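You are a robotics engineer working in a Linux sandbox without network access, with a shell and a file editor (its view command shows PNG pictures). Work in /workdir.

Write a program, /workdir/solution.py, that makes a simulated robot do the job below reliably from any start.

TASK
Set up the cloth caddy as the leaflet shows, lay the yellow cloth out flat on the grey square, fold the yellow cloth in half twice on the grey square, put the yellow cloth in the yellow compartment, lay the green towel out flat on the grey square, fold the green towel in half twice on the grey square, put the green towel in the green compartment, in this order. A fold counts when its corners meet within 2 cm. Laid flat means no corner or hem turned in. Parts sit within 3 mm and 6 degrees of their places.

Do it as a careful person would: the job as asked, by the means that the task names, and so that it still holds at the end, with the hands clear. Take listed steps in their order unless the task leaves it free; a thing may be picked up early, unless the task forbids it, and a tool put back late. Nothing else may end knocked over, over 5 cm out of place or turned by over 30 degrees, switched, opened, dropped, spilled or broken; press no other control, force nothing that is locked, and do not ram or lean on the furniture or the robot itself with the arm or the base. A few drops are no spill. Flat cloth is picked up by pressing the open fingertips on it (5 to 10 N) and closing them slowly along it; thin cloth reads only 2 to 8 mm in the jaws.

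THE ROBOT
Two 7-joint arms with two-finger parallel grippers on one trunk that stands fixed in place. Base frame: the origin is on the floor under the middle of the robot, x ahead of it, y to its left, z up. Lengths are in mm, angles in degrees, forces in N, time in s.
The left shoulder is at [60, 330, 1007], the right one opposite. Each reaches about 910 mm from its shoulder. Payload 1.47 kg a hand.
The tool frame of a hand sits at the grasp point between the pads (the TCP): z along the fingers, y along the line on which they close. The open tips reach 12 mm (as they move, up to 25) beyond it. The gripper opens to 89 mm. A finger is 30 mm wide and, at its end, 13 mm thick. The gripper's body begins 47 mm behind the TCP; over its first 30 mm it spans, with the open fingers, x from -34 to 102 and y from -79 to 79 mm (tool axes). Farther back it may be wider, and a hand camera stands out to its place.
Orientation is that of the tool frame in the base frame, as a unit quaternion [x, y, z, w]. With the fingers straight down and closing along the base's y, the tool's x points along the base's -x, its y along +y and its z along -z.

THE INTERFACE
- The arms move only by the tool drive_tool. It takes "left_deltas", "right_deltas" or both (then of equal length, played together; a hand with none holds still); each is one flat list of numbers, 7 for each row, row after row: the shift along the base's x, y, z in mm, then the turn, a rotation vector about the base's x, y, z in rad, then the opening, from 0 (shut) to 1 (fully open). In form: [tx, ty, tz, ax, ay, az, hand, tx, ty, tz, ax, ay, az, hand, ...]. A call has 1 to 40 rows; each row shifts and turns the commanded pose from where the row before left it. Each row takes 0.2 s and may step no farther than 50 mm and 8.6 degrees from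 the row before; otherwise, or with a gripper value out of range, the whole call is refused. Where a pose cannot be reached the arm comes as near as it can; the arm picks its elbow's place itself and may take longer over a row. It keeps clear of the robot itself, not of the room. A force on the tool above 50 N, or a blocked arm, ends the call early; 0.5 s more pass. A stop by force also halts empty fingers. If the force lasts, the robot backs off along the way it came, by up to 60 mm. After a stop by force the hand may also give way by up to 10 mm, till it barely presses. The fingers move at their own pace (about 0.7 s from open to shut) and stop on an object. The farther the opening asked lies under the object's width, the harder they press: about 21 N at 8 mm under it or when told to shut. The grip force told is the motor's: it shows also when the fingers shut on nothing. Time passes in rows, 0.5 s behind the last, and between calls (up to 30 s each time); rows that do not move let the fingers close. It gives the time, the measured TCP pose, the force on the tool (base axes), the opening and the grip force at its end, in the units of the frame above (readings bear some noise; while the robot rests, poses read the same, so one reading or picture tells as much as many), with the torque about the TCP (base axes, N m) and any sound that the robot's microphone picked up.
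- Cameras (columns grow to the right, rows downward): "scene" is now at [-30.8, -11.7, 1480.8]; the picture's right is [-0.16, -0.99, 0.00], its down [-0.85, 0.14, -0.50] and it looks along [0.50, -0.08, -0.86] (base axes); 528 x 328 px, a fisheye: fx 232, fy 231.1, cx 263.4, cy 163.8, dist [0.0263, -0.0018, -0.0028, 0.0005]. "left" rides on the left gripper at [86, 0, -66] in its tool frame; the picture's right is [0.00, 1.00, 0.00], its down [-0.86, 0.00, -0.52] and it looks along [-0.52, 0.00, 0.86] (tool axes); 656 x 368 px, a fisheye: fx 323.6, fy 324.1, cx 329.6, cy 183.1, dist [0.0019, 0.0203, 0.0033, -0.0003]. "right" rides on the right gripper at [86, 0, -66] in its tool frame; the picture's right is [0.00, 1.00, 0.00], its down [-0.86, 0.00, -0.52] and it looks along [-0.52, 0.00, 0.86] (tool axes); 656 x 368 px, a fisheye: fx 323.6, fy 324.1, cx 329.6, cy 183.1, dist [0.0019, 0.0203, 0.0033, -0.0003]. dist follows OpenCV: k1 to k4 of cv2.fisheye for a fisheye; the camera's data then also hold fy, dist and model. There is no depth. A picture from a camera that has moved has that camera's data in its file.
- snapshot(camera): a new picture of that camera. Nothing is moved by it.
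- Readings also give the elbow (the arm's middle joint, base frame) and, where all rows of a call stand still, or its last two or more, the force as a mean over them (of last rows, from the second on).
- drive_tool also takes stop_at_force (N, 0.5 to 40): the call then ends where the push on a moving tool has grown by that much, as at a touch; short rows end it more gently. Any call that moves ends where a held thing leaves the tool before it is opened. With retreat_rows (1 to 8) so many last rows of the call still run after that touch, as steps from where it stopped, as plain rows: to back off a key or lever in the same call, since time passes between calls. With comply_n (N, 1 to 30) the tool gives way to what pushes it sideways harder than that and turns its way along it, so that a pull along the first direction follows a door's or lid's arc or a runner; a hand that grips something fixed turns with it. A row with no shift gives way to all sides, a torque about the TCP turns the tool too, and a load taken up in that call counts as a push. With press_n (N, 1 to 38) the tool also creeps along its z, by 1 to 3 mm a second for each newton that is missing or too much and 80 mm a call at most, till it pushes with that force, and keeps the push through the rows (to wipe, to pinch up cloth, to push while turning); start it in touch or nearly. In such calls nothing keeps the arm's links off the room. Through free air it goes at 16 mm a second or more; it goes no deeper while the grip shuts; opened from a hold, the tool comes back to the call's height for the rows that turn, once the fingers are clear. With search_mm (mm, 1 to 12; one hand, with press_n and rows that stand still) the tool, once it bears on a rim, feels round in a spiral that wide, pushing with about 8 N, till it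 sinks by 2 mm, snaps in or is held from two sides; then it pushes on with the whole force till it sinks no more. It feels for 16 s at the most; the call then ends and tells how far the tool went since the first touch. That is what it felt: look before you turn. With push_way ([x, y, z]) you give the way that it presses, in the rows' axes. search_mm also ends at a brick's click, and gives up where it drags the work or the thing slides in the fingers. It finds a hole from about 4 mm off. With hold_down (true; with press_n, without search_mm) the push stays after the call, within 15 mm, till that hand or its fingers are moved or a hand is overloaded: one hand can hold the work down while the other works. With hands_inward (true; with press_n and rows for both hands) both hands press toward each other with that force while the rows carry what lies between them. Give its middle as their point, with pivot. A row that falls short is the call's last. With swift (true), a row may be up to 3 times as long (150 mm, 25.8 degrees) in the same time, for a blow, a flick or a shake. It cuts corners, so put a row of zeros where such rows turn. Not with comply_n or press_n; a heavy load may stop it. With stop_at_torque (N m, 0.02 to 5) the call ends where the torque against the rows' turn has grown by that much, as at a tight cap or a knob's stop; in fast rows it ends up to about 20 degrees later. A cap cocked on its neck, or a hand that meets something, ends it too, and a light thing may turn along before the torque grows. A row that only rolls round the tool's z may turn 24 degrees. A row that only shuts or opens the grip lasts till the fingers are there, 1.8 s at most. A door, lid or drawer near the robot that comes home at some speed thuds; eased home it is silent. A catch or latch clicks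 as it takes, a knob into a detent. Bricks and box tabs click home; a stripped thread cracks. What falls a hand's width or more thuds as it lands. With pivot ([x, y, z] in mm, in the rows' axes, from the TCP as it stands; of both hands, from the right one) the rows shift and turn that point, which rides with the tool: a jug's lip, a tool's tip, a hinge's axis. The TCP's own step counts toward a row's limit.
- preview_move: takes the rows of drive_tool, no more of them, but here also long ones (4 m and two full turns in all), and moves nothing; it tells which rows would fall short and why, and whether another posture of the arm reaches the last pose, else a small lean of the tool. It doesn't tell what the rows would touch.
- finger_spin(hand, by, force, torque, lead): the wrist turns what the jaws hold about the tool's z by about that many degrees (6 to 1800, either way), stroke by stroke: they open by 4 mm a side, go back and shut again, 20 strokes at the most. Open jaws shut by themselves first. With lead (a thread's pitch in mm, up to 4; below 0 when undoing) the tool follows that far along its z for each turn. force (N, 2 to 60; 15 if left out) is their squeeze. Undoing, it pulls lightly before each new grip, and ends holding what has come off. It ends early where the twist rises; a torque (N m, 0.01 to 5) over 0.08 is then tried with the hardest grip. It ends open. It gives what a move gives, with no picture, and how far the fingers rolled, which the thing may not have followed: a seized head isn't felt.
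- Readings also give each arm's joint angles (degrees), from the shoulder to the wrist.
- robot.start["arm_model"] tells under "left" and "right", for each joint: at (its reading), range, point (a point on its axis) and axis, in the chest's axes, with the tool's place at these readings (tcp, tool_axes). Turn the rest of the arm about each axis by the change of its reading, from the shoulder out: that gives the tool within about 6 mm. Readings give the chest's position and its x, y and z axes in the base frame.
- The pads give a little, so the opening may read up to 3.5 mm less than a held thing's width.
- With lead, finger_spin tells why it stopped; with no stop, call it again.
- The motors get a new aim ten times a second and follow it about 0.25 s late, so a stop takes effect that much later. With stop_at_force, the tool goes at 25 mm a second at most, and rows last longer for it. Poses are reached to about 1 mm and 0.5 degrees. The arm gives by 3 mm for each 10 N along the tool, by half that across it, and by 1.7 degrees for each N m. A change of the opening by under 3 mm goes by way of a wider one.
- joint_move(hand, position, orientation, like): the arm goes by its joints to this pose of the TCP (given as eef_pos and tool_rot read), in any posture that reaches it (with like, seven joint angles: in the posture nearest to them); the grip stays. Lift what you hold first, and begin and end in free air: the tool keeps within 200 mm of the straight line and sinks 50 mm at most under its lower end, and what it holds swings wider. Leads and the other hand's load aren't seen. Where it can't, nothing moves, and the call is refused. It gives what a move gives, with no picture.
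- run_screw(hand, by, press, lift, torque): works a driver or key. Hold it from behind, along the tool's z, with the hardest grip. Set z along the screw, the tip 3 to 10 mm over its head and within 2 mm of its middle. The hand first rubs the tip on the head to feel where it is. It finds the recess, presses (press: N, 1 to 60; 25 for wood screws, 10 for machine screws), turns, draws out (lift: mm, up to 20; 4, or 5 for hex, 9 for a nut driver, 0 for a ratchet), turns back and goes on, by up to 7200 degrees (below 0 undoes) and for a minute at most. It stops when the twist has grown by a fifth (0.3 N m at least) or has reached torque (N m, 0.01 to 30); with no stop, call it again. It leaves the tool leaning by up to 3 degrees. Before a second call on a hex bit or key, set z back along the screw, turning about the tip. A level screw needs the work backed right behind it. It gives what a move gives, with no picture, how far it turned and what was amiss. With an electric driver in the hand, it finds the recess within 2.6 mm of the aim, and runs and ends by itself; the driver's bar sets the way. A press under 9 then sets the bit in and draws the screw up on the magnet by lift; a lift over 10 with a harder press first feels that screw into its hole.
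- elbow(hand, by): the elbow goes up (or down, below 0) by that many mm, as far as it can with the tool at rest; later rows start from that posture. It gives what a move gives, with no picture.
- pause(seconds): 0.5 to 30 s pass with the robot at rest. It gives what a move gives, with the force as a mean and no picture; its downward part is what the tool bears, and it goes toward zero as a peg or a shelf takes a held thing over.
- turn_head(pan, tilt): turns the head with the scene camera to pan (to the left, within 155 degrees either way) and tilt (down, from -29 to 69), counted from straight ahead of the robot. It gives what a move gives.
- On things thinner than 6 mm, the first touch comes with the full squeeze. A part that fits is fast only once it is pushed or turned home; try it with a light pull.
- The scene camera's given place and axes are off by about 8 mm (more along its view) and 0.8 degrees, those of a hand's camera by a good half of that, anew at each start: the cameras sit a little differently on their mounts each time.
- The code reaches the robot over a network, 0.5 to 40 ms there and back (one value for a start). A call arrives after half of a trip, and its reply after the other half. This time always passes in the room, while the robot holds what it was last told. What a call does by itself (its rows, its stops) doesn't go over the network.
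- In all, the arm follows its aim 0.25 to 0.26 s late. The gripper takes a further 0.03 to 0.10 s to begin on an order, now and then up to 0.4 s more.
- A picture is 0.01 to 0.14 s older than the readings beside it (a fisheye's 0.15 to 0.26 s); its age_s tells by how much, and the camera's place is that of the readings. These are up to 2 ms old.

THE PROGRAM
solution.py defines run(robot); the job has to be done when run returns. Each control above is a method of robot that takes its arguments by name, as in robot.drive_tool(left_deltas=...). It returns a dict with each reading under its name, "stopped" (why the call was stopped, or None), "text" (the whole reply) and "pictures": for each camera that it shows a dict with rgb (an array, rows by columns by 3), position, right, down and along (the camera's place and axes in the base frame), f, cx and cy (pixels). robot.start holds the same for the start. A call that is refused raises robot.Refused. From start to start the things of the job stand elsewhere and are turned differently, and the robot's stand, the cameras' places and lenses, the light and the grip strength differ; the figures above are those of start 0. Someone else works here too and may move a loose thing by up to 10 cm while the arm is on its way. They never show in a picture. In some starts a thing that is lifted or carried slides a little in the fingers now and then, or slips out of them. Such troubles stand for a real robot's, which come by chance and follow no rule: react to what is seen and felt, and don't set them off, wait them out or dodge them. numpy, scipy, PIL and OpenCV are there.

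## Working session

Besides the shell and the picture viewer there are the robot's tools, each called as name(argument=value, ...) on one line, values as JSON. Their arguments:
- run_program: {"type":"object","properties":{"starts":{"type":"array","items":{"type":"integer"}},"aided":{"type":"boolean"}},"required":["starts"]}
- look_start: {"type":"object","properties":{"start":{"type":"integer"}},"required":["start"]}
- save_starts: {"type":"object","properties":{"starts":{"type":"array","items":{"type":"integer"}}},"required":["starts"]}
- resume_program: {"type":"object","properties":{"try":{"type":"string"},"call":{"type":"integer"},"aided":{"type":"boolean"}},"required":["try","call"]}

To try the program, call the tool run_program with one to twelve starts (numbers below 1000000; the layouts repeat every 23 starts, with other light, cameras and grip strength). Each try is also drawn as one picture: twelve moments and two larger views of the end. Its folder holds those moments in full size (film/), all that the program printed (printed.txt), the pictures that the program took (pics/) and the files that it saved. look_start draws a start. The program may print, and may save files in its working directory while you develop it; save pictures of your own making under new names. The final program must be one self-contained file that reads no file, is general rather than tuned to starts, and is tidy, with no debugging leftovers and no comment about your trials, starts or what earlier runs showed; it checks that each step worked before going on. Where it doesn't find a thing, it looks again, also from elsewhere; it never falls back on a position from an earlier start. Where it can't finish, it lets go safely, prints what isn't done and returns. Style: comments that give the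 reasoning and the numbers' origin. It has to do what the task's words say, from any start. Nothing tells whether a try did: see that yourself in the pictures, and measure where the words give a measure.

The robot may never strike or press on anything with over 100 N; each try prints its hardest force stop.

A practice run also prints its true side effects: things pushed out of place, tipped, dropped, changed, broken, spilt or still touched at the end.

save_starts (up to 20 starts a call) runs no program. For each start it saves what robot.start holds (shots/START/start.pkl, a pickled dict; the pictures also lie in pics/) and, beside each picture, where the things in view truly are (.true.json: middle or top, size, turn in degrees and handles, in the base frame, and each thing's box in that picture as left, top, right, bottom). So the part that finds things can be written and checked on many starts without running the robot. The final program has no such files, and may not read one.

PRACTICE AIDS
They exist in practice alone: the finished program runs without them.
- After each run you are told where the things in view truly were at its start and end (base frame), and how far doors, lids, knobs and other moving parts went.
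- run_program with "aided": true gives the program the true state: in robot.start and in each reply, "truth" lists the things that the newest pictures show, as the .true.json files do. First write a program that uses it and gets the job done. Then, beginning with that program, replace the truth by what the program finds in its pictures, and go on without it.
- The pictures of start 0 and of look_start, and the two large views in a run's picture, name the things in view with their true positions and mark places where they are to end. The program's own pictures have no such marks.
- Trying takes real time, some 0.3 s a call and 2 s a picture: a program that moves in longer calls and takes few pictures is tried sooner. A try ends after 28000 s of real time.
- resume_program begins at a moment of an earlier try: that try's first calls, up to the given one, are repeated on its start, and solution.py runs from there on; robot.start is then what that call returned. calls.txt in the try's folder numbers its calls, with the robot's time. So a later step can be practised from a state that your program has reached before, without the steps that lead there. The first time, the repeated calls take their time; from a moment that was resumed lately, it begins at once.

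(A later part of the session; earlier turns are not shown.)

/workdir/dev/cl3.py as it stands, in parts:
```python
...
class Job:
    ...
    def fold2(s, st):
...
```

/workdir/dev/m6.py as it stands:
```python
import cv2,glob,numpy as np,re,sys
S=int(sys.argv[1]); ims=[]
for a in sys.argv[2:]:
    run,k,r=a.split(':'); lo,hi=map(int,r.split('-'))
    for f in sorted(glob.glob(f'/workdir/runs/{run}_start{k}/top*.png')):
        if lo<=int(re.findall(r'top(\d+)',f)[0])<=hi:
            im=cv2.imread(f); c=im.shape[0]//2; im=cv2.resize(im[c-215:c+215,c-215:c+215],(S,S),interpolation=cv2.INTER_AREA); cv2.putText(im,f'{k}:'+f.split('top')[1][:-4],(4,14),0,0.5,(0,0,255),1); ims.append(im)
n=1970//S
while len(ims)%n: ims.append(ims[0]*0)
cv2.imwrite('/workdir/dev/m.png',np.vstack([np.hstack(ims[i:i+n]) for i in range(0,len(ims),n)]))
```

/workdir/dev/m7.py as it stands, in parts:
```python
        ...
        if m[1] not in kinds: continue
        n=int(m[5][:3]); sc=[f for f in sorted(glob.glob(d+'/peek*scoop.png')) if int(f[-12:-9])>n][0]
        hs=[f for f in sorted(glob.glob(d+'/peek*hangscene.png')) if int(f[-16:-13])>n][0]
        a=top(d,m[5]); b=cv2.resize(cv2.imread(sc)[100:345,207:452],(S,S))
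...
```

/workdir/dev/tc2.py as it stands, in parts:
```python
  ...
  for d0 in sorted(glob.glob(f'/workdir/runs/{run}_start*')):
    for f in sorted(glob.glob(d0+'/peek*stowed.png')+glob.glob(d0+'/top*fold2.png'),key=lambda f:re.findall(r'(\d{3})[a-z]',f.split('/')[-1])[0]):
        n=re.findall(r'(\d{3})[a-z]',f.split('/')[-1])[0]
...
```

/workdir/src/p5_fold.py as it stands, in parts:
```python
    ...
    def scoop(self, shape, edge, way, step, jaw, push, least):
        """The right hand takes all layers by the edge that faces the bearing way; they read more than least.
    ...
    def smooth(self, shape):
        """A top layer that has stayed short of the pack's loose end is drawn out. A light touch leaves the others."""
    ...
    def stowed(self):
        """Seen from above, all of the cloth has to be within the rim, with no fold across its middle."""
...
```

View /workdir/dev/m.png

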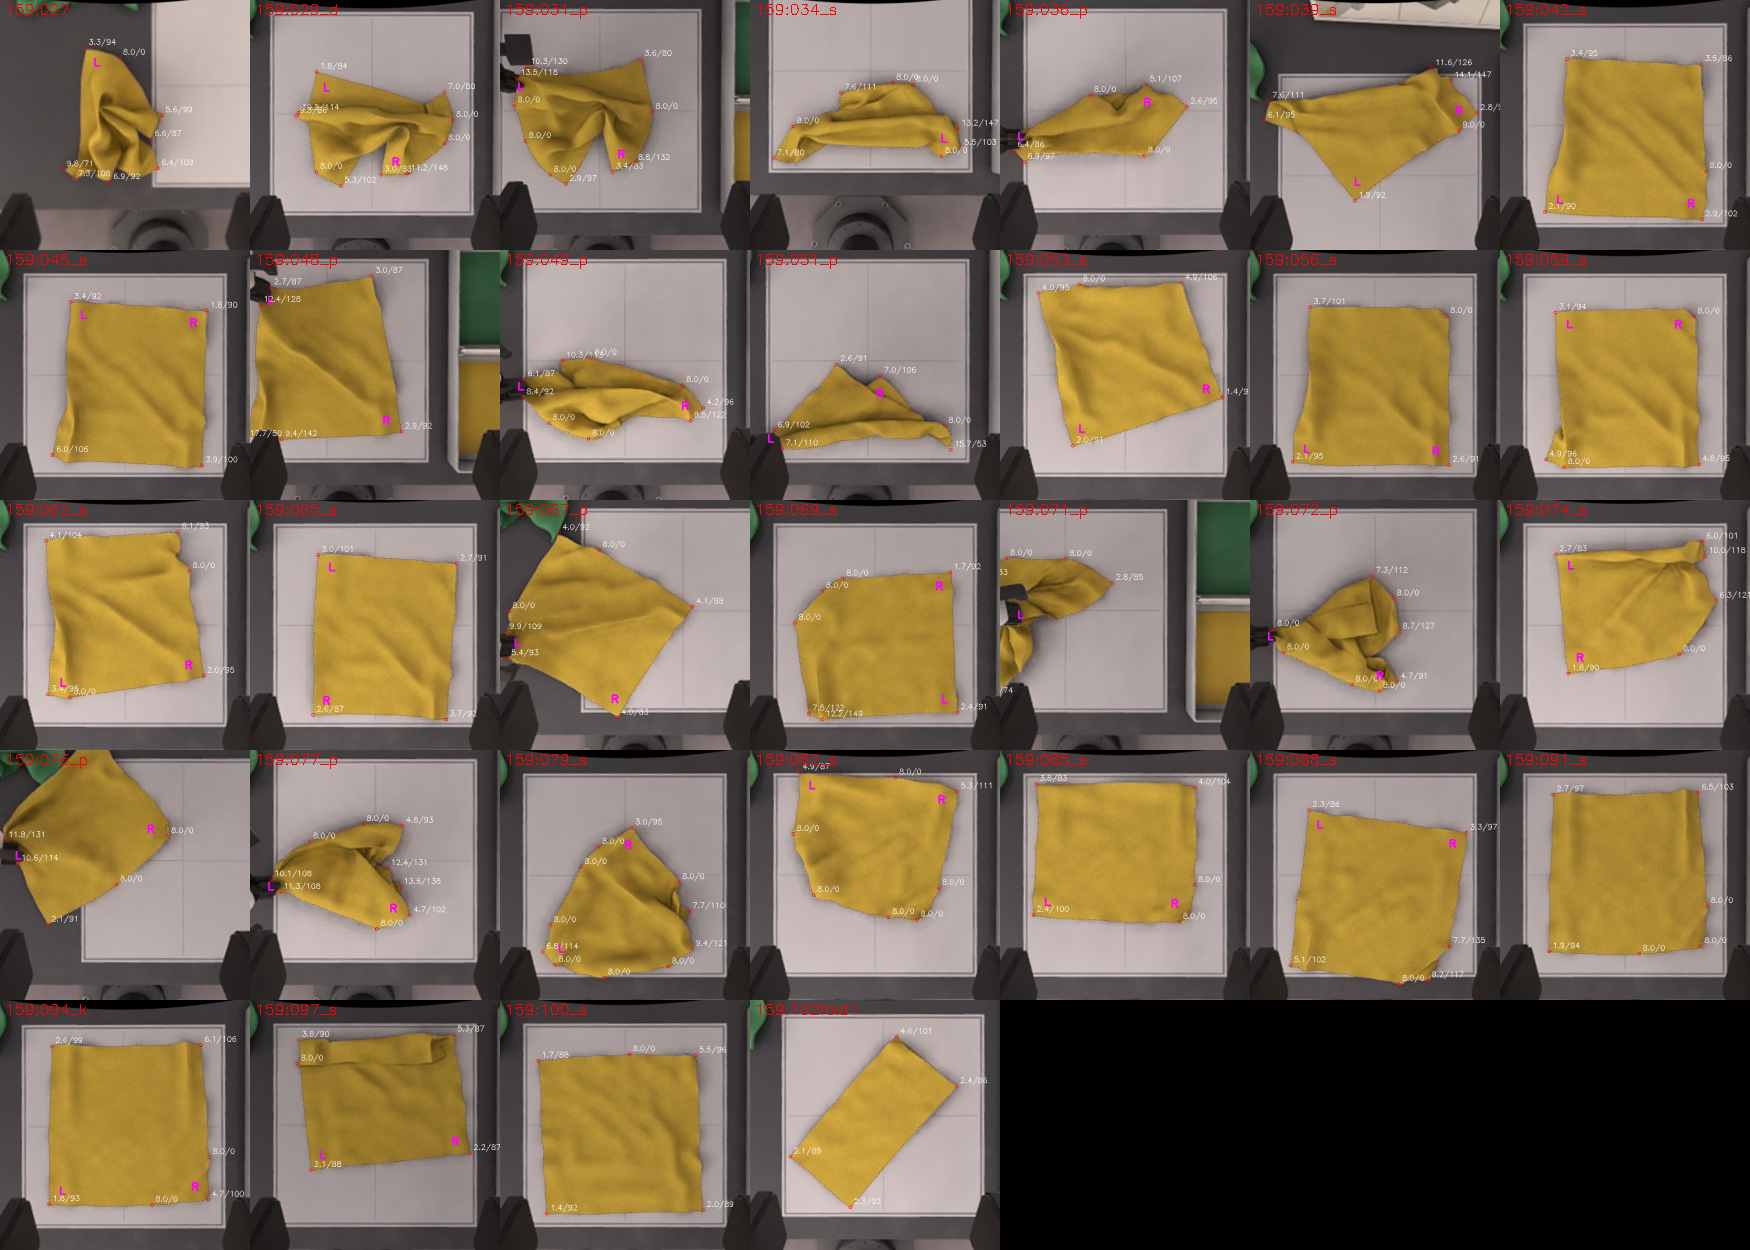

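```bash
cd /workdir; awk '/look 039/{p=1} /look 102/{exit} p{print}' runs/035_start159/log.txt | grep -v untwist | sed -E "s/ z \[.*open/ open/; s/ centre \[[^]]*\]//; s/seams.*oblong//" | cut -c1-130; awk '/look 043/{p=1} /look 057/{exit} p{print}' runs/035_start156/log.txt | grep -v untwist | sed -E "s/ z \[.*open/ open/; s/ centre \[[^]]*\]//; s/seams.*oblong//" | cut -c1-130
```

```text
look 039_s t 386.1 cover 0.54 sides [301.3, 105.0, 255.2, 215.2] fill 1.0  [308.8, 222.8, 123.8]
  pinch left 42 open [2.2] [2.2]
  pinch right 42 open [3.2] [3.2]
  low 183.61
  way -1 stretched 184.93 2.2 3.0
look 042_s t 426.3 cover 0.89 sides [229.2, 264.2, 268.9, 263.4] fill 1.03  [275.9, 270.2, 86.8]
  pinch left 46 open [2.7] [2.7]
  pinch right 46 open [4.7] [4.3]
  way -1 stretched 184.26 2.7 2.7
look 045_s t 465.2 cover 0.87 sides [232.2, 266.8, 254.7, 263.6] fill 1.02  [279.4, 257.9, 175.9]
  pinch left 46 open [2.3] [2.3]
  crowded 151.46
  partner 048_p 7.15 349.86
  trail
  partner 049_p 8.4 348.44
  pinch right 46 open [2.3] [2.3]
  way -1 stretched 284.12 2.3 2.9
  triangle
  partner 051_p 7.25 249.23
  pinch right 42 open [1.8] [1.8]
  way 1 stretched 196.53 2.3 1.8
look 053_s t 551.2 cover 0.83 sides [242.8, 208.4, 269.3, 265.8] fill 1.04  [271.1, 270.6, 107.9]
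  pinch left 46 open [3.7] [3.1]
  pinch right 46 open [5.6] [5.2]
  way -1 stretched 184.3 2.4 2.3
look 056_s t 594.5 cover 0.9 sides [235.3, 255.3, 266.8, 265.3] fill 1.04  [273.8, 268.5, 179.4]
  pinch left 46 open [2.3] [2.3]
  pinch right 46 open [5.8] [2.5]
  way -1 stretched 184.73 2.3 2.5
look 059_s t 632.9 cover 0.87 sides [235.5, 256.2, 260.4, 253.6] fill 1.04  [273.9, 263.0, 0.0]
  pinch left 46 open [8.5] [2.5]
  pinch right 46 open [5.0] [3.9]
  way 1 stretched 168.74 2.5 2.5
look 062_s t 671.8 cover 0.86 sides [223.2, 250.3, 267.8, 264.4] fill 1.04  [276.3, 269.6, 7.5]
  pinch left 46 open [3.3] [2.4]
  pinch right 46 open [6.4] [5.5]
  way -1 stretched 185.13 2.4 2.5
look 065_s t 716.5 cover 0.85 sides [235.6, 267.2, 228.0, 271.9] fill 1.03  [278.2, 242.2, 177.4]
  pinch left 46 open [2.6] [2.6]
  partner 067_p 5.12 231.44
  pinch right 46 open [4.8] [2.8]
  way -1 stretched 184.4 2.5 2.8
look 069_s t 763.8 cover 0.81 sides [263.4, 239.0, 252.5, 177.1] fill 1.16  [275.0, 242.9, 93.3]
  pinch left 46 open [2.2] [2.2]
  partner 071_p inf 108.52
  trail
  partner 072_p 4.96 261.07
  pinch right 46 open [4.8] [4.0]
  way 1 stretched 196.8 2.2 3.9
look 074_s t 824.7 cover 0.64 sides [250.3, 143.7, 248.2, 204.8] fill 1.13  [266.4, 206.5, 96.1]
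  pinch left 46 open [5.4] [5.4]
  partner 076_p 9.47 287.25
  trail
  partner 077_p 5.71 276.7
  pinch right 46 open [4.7] [2.4]
  low 228.29
  way -1 stretched 213.82 5.5 2.4
look 079_s t 892.7 cover 0.58 sides [258.6, 227.1, 171.9, 104.3] fill 1.35  [256.6, 239.9, 131.8]
  pinch left 46 open [5.2] [2.1]
  pinch right 46 open [5.2] [2.4]
  low 190.8
  way 1 stretched 183.05 2.1 2.4
look 082_s t 938.7 cover 0.76 sides [267.8, 217.2, 198.8, 208.8] fill 1.18  [273.9, 240.6, 82.7]
  pinch left 46 open [6.9] [2.5]
  pinch right 46 open [6.6] [3.1]
  way 1 stretched 184.78 2.5 2.8
look 085_s t 982.0 cover 0.86 sides [269.3, 230.0, 259.4, 226.0] fill 1.07  [278.1, 243.5, 87.9]
  pinch left 46 open [2.1] [2.1]
  pinch right 46 open [7.8] [3.1]
  way -1 stretched 200.21 2.3 2.5
look 088_s t 1018.4 cover 0.96 sides [270.7, 259.5, 238.5, 267.8] fill 1.08  [276.2, 275.9, 171.8]
  pinch left 46 open [3.2] [3.2]
  pinch right 46 open [5.4] [4.6]
  way 1 stretched 184.23 3.0 2.4
look 091_s t 1070.5 cover 0.96 sides [247.2, 264.9, 261.3, 270.6] fill 1.07  [282.2, 274.8, 1.4]
   feel [504.0, -168.0, 3.0] 1.8 [0.0, 0.1, 1.8]
look 094_k t 1101.8 cover 0.98 sides [254.8, 266.4, 270.4, 272.9] fill 1.05  [281.2, 277.2, 1.1]
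  pinch left 46 open [3.2] [3.2]
  pinch right 46 open [2.9] [2.9]
  way -1 stretched 184.25 3.1 2.9
  turned over
look 097_s t 1139.7 cover 0.78 sides [262.5, 204.2, 272.3, 223.4] fill 1.04  [279.3, 225.8, 95.9]
  pinch left 46 open [4.1] [2.3]
  pinch right 46 open [3.9] [3.9]
  way -1 stretched 183.54 2.3 2.5
look 100_s t 1182.5 cover 0.97 sides [268.8, 263.7, 267.7, 261.8] fill 1.04  [276.3, 274.0, 2.1]
FLAT yellow 1182.5
  unmoved 0
  pinch left right 46 open [2.8, 2.9] [2.8, 2.9]
  hang 2.8 2.9
STEP yellow 1 True 1211.7
look 043_s t 439.6 cover 0.95 sides [266.3, 257.0, 271.0, 269.7] fill 1.01  [276.4, 274.4, 5.7]
  pinch left 46 open [2.3] [2.3]
  pinch right 46 open [7.6] [7.6]
  way -1 stretched 185.07 2.3 2.3
look 046_s t 477.0 cover 0.93 sides [270.4, 265.8, 231.9, 271.5] fill 1.05  [276.5, 275.3, 176.1]
  pinch left 46 open [3.3] [3.3]
  pinch right 46 open [7.3] [2.3]
  way 1 stretched 184.63 3.3 2.3
look 049_s t 521.3 cover 0.9 sides [270.2, 259.9, 233.7, 271.7] fill 1.02  [277.0, 273.1, 2.3]
  pinch left 46 open [2.4] [2.4]
  pinch right 46 open [8.0] [6.9]
  way -1 stretched 151.81 2.4 1.8
look 052_x t 557.3 cover 0.88 sides [272.7, 263.3, 188.8, 273.7] fill 1.1  [279.1, 275.2, 172.6]
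  pinch left 46 open [4.3] [2.4]
  pinch right 46 open [5.8] [5.7]
  way 1 stretched 184.62 2.4 2.4
look 055_s t 599.6 cover 0.99 sides [263.5, 268.7, 272.3, 269.9] fill 1.03  [279.1, 274.5, 179.7]
FLAT yellow 599.6
  unmoved 0
  pinch left right 46 open [3.6, 2.6] [2.7, 2.6]
  hang 2.7 2.6
STEP yellow 1 True 625.5
```

```bash
cd /workdir; python3 dev/m6.py 245 035:156:40-55 035:148:51-85 035:152:34-40 035:157:40-45
```

```text
(no output)
```

View /workdir/dev/m.png

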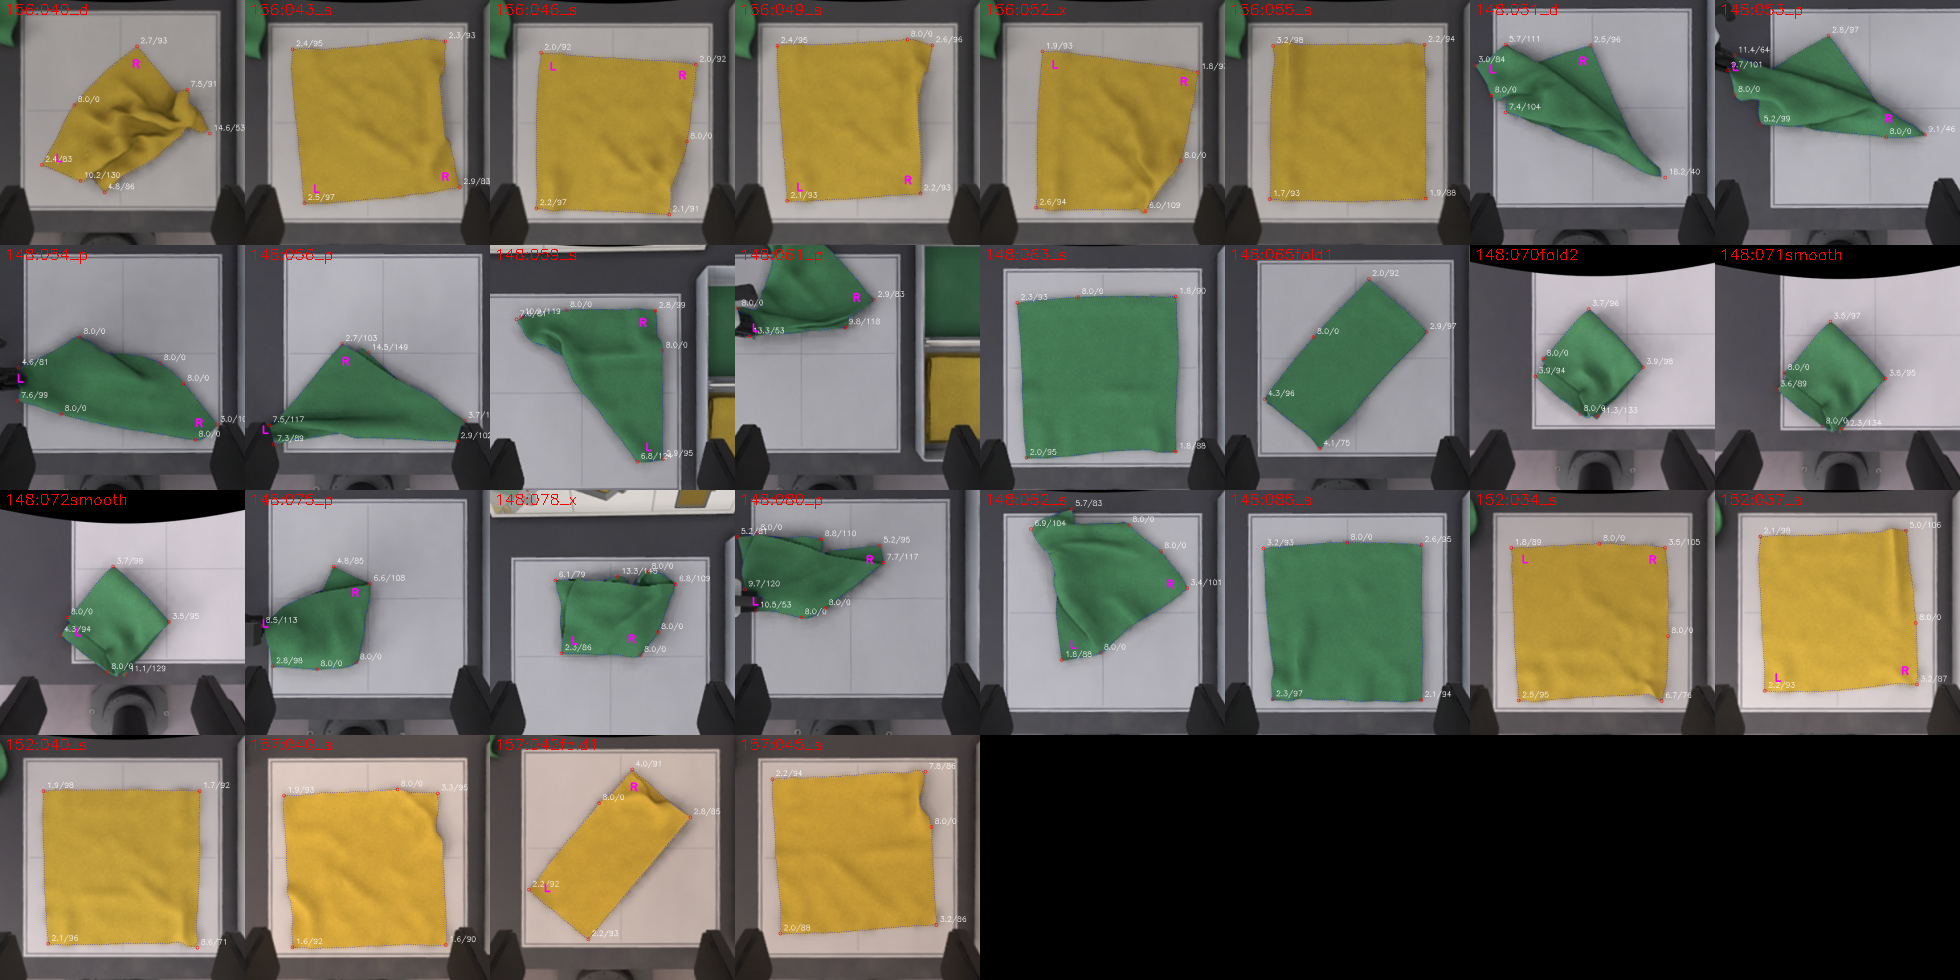

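```bash
cd /workdir; python3 dev/m6.py 480 035:159:42-45 035:159:53-65 035:156:43-52 035:159:85-85
```

```text
(no output)
```

View /workdir/dev/m.png

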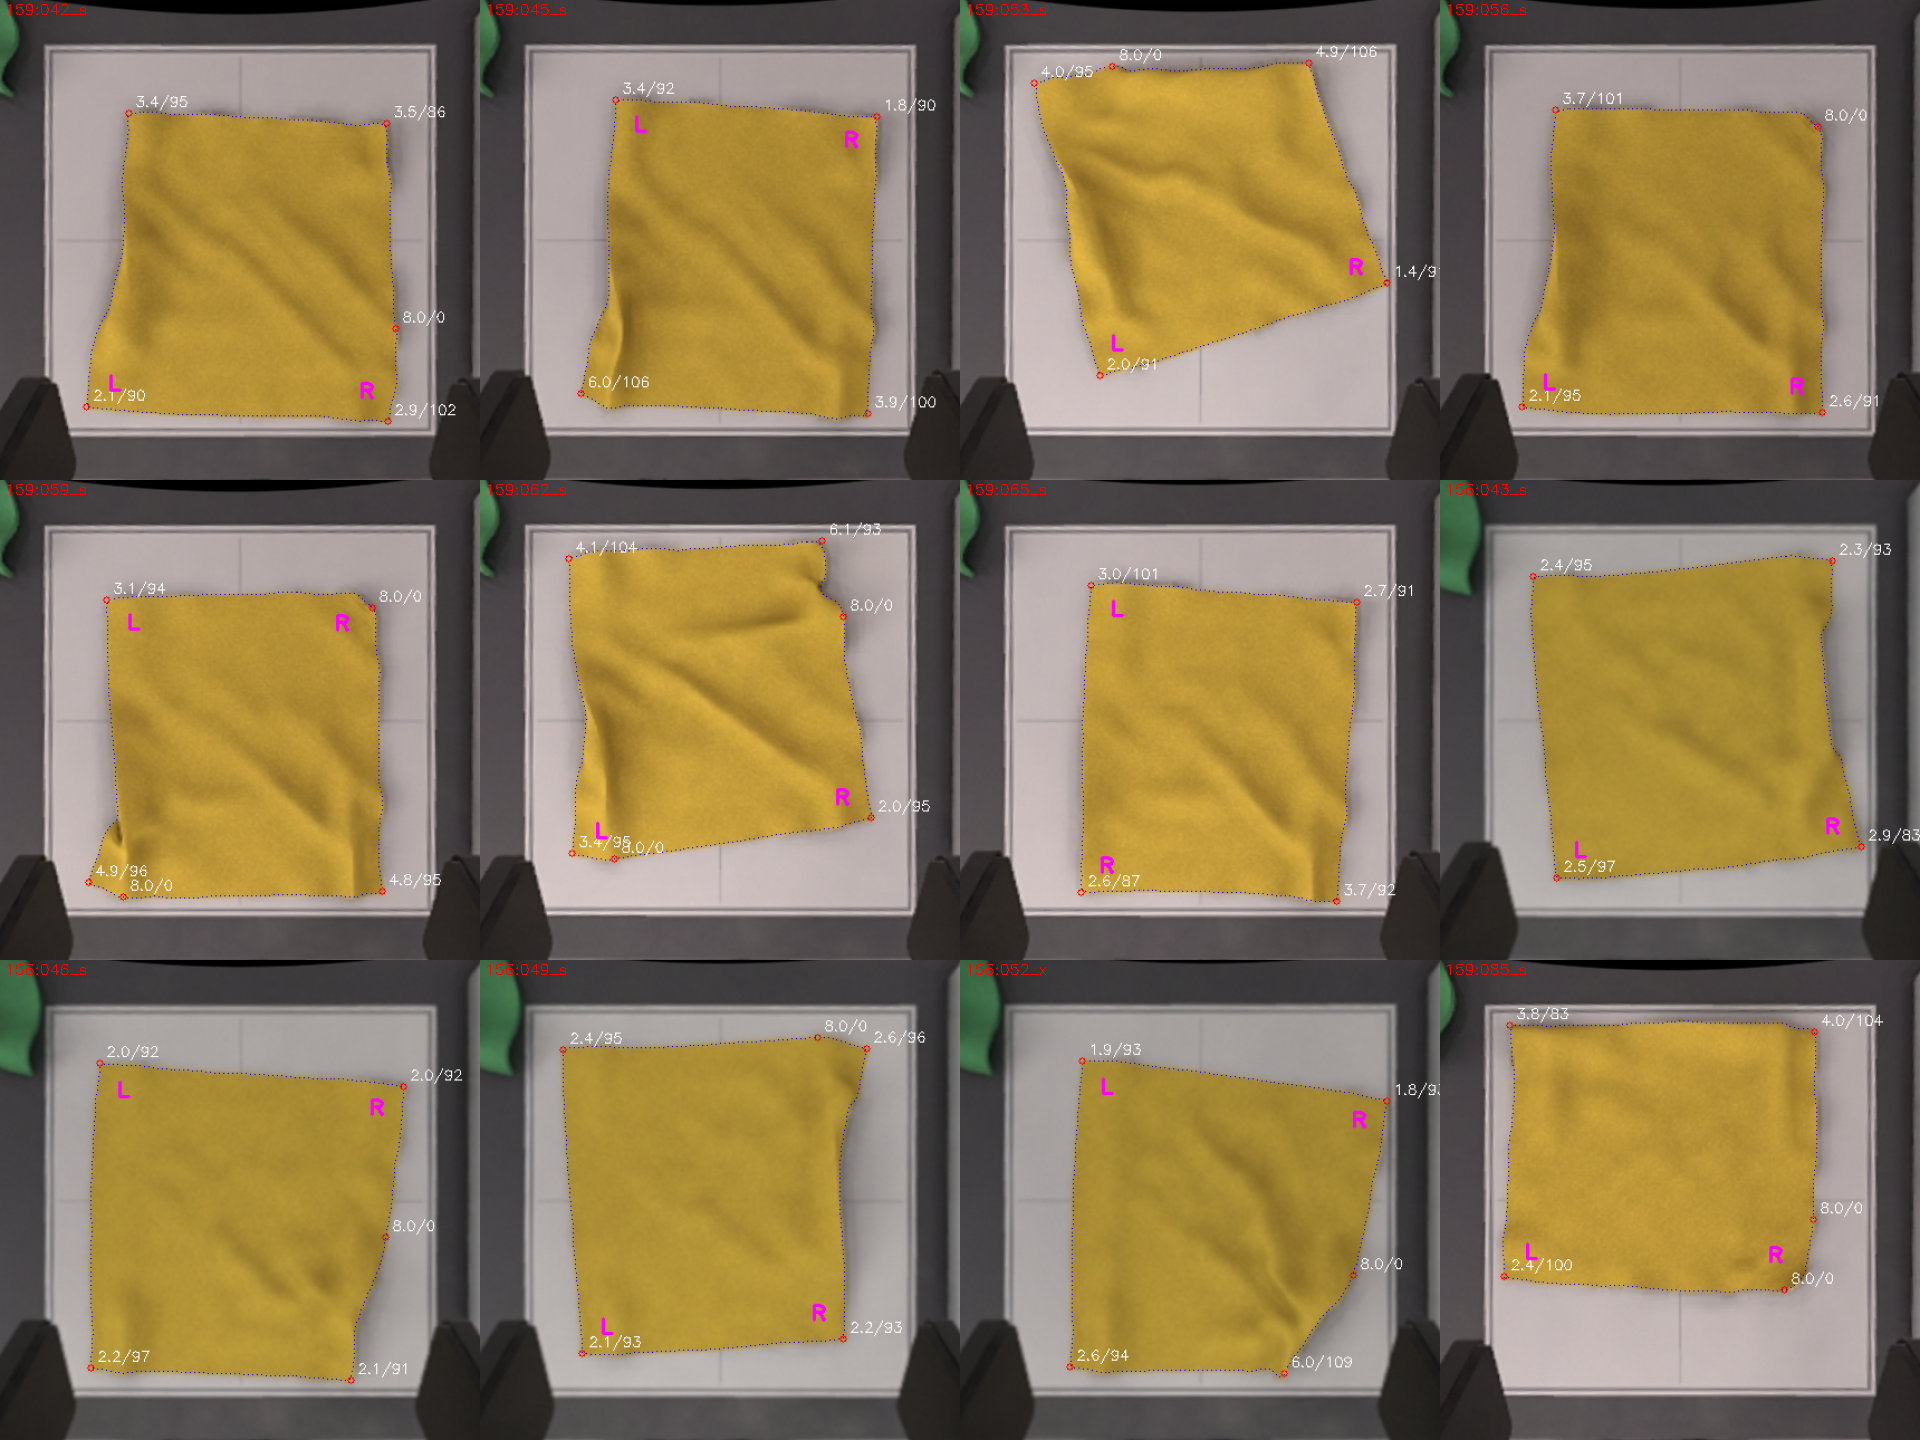

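```bash
cd /workdir; python3 - <<'EOF'
import cv2,glob,numpy as np
ims=[]
for k in (148,149,150,151,152,155,156,157):
    for f in sorted(glob.glob(f'runs/035_start{k}/peek*stowed.png')):
        im=cv2.imread(f)[34:334,178:478]; im=cv2.resize(im,(420,420),interpolation=cv2.INTER_CUBIC); cv2.putText(im,f'{k}:'+f[-13:-10],(4,18),0,0.6,(0,0,255),2); ims.append(im)
while len(ims)%4: ims.append(ims[0]*0)
cv2.imwrite('dev/m.png',np.vstack([np.hstack(ims[i:i+4]) for i in range(0,len(ims),4)]))
EOF
```

```text
(no output)
```

View /workdir/dev/m.png

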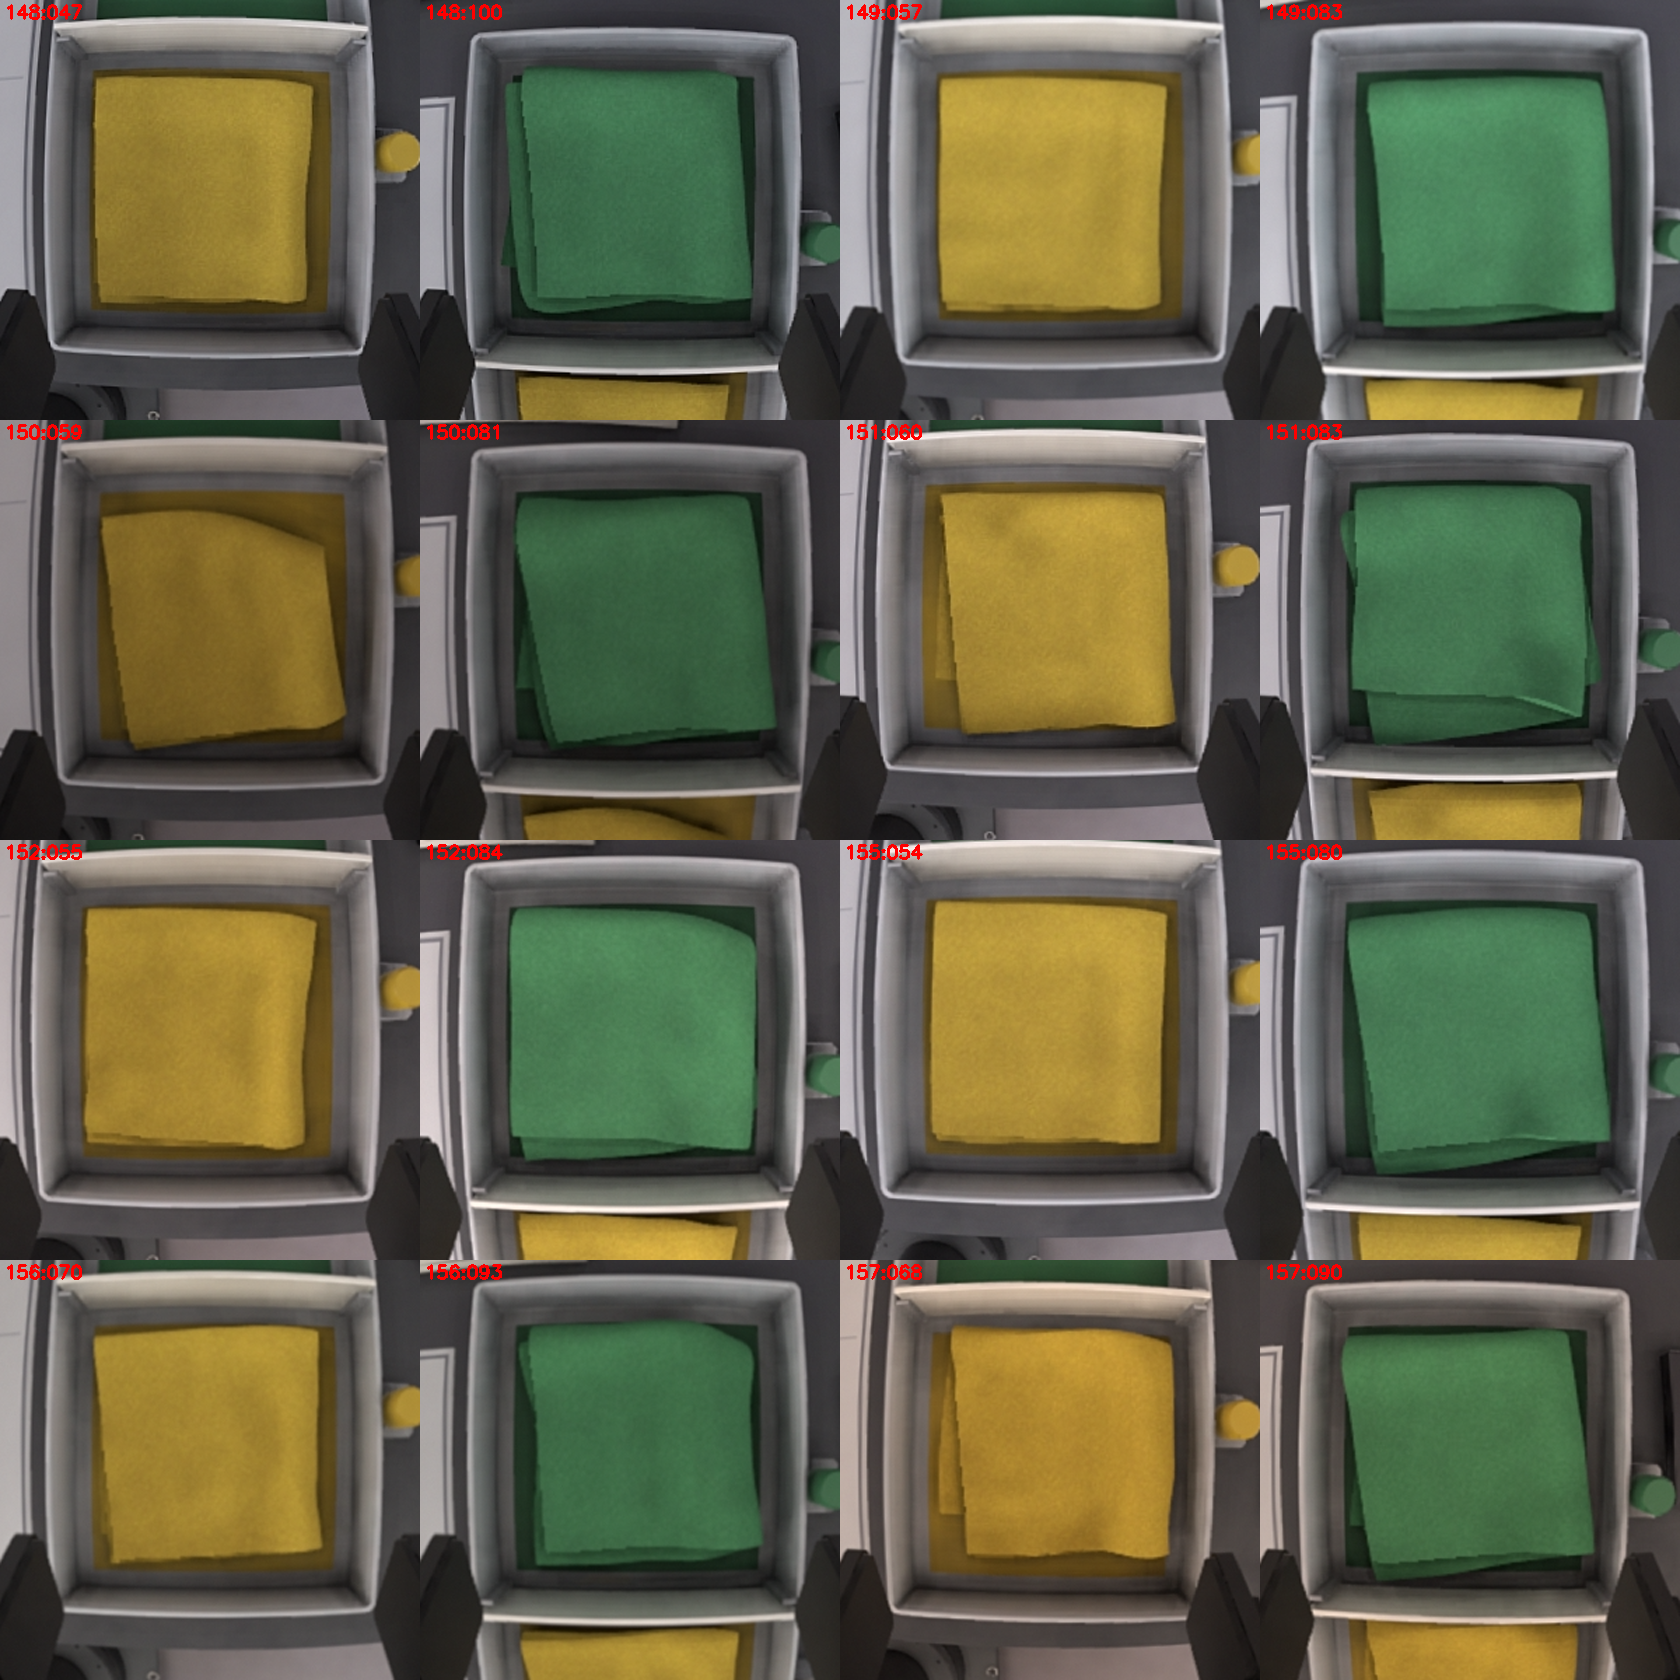

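```bash
cd /workdir; cat > dev/pk.py <<'EOF'
import cv2,glob,numpy as np,sys,re
rows=[]
for a in sys.argv[1:]:
    run,k,n=a.split(':'); n=int(n); d=f'/workdir/runs/{run}_start{k}/'
    num=lambda f:int(re.findall(r'(?:peek|top)(\d+)',f)[0])
    def last(pat): return [f for f in sorted(glob.glob(d+pat)) if num(f)<=n][-1]
    row=[]
    fs=[sorted([last('top*fold2.png')]+[f for f in glob.glob(d+'top*smooth.png') if num(f)<=n],key=num)[-1],last('peek*corner.png'),last('peek*scoop.png'),last('peek*hang.png'),last('peek*hangscene.png'),last('peek*laid.png'),last('peek*stowed.png')]
    for i,f in enumerate(fs):
        im=cv2.imread(f); h,w=im.shape[:2]
        if i==0: c=h//2; im=im[c-125:c+125,c-125:c+125]
        elif i==4: im=im[20:260,200:440]
        elif i==6: im=im[64:304,208:448]
        elif i==1: im=im[:,144:512]
        else: im=im[:,144:512]
        im=cv2.resize(im,(280,280),interpolation=cv2.INTER_AREA if im.shape[0]>280 else cv2.INTER_CUBIC); cv2.putText(im,f'{k}:'+f.split('/')[-1][:-4].replace('peek',''),(4,14),0,0.5,(0,0,255),1); row.append(im)
    rows.append(np.hstack(row))
cv2.imwrite('/workdir/dev/m.png',np.vstack(rows))
EOF
python3 dev/pk.py 035:150:81 035:157:90 035:148:100 035:149:83 035:157:68 035:151:60
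```

```text
(no output)
```

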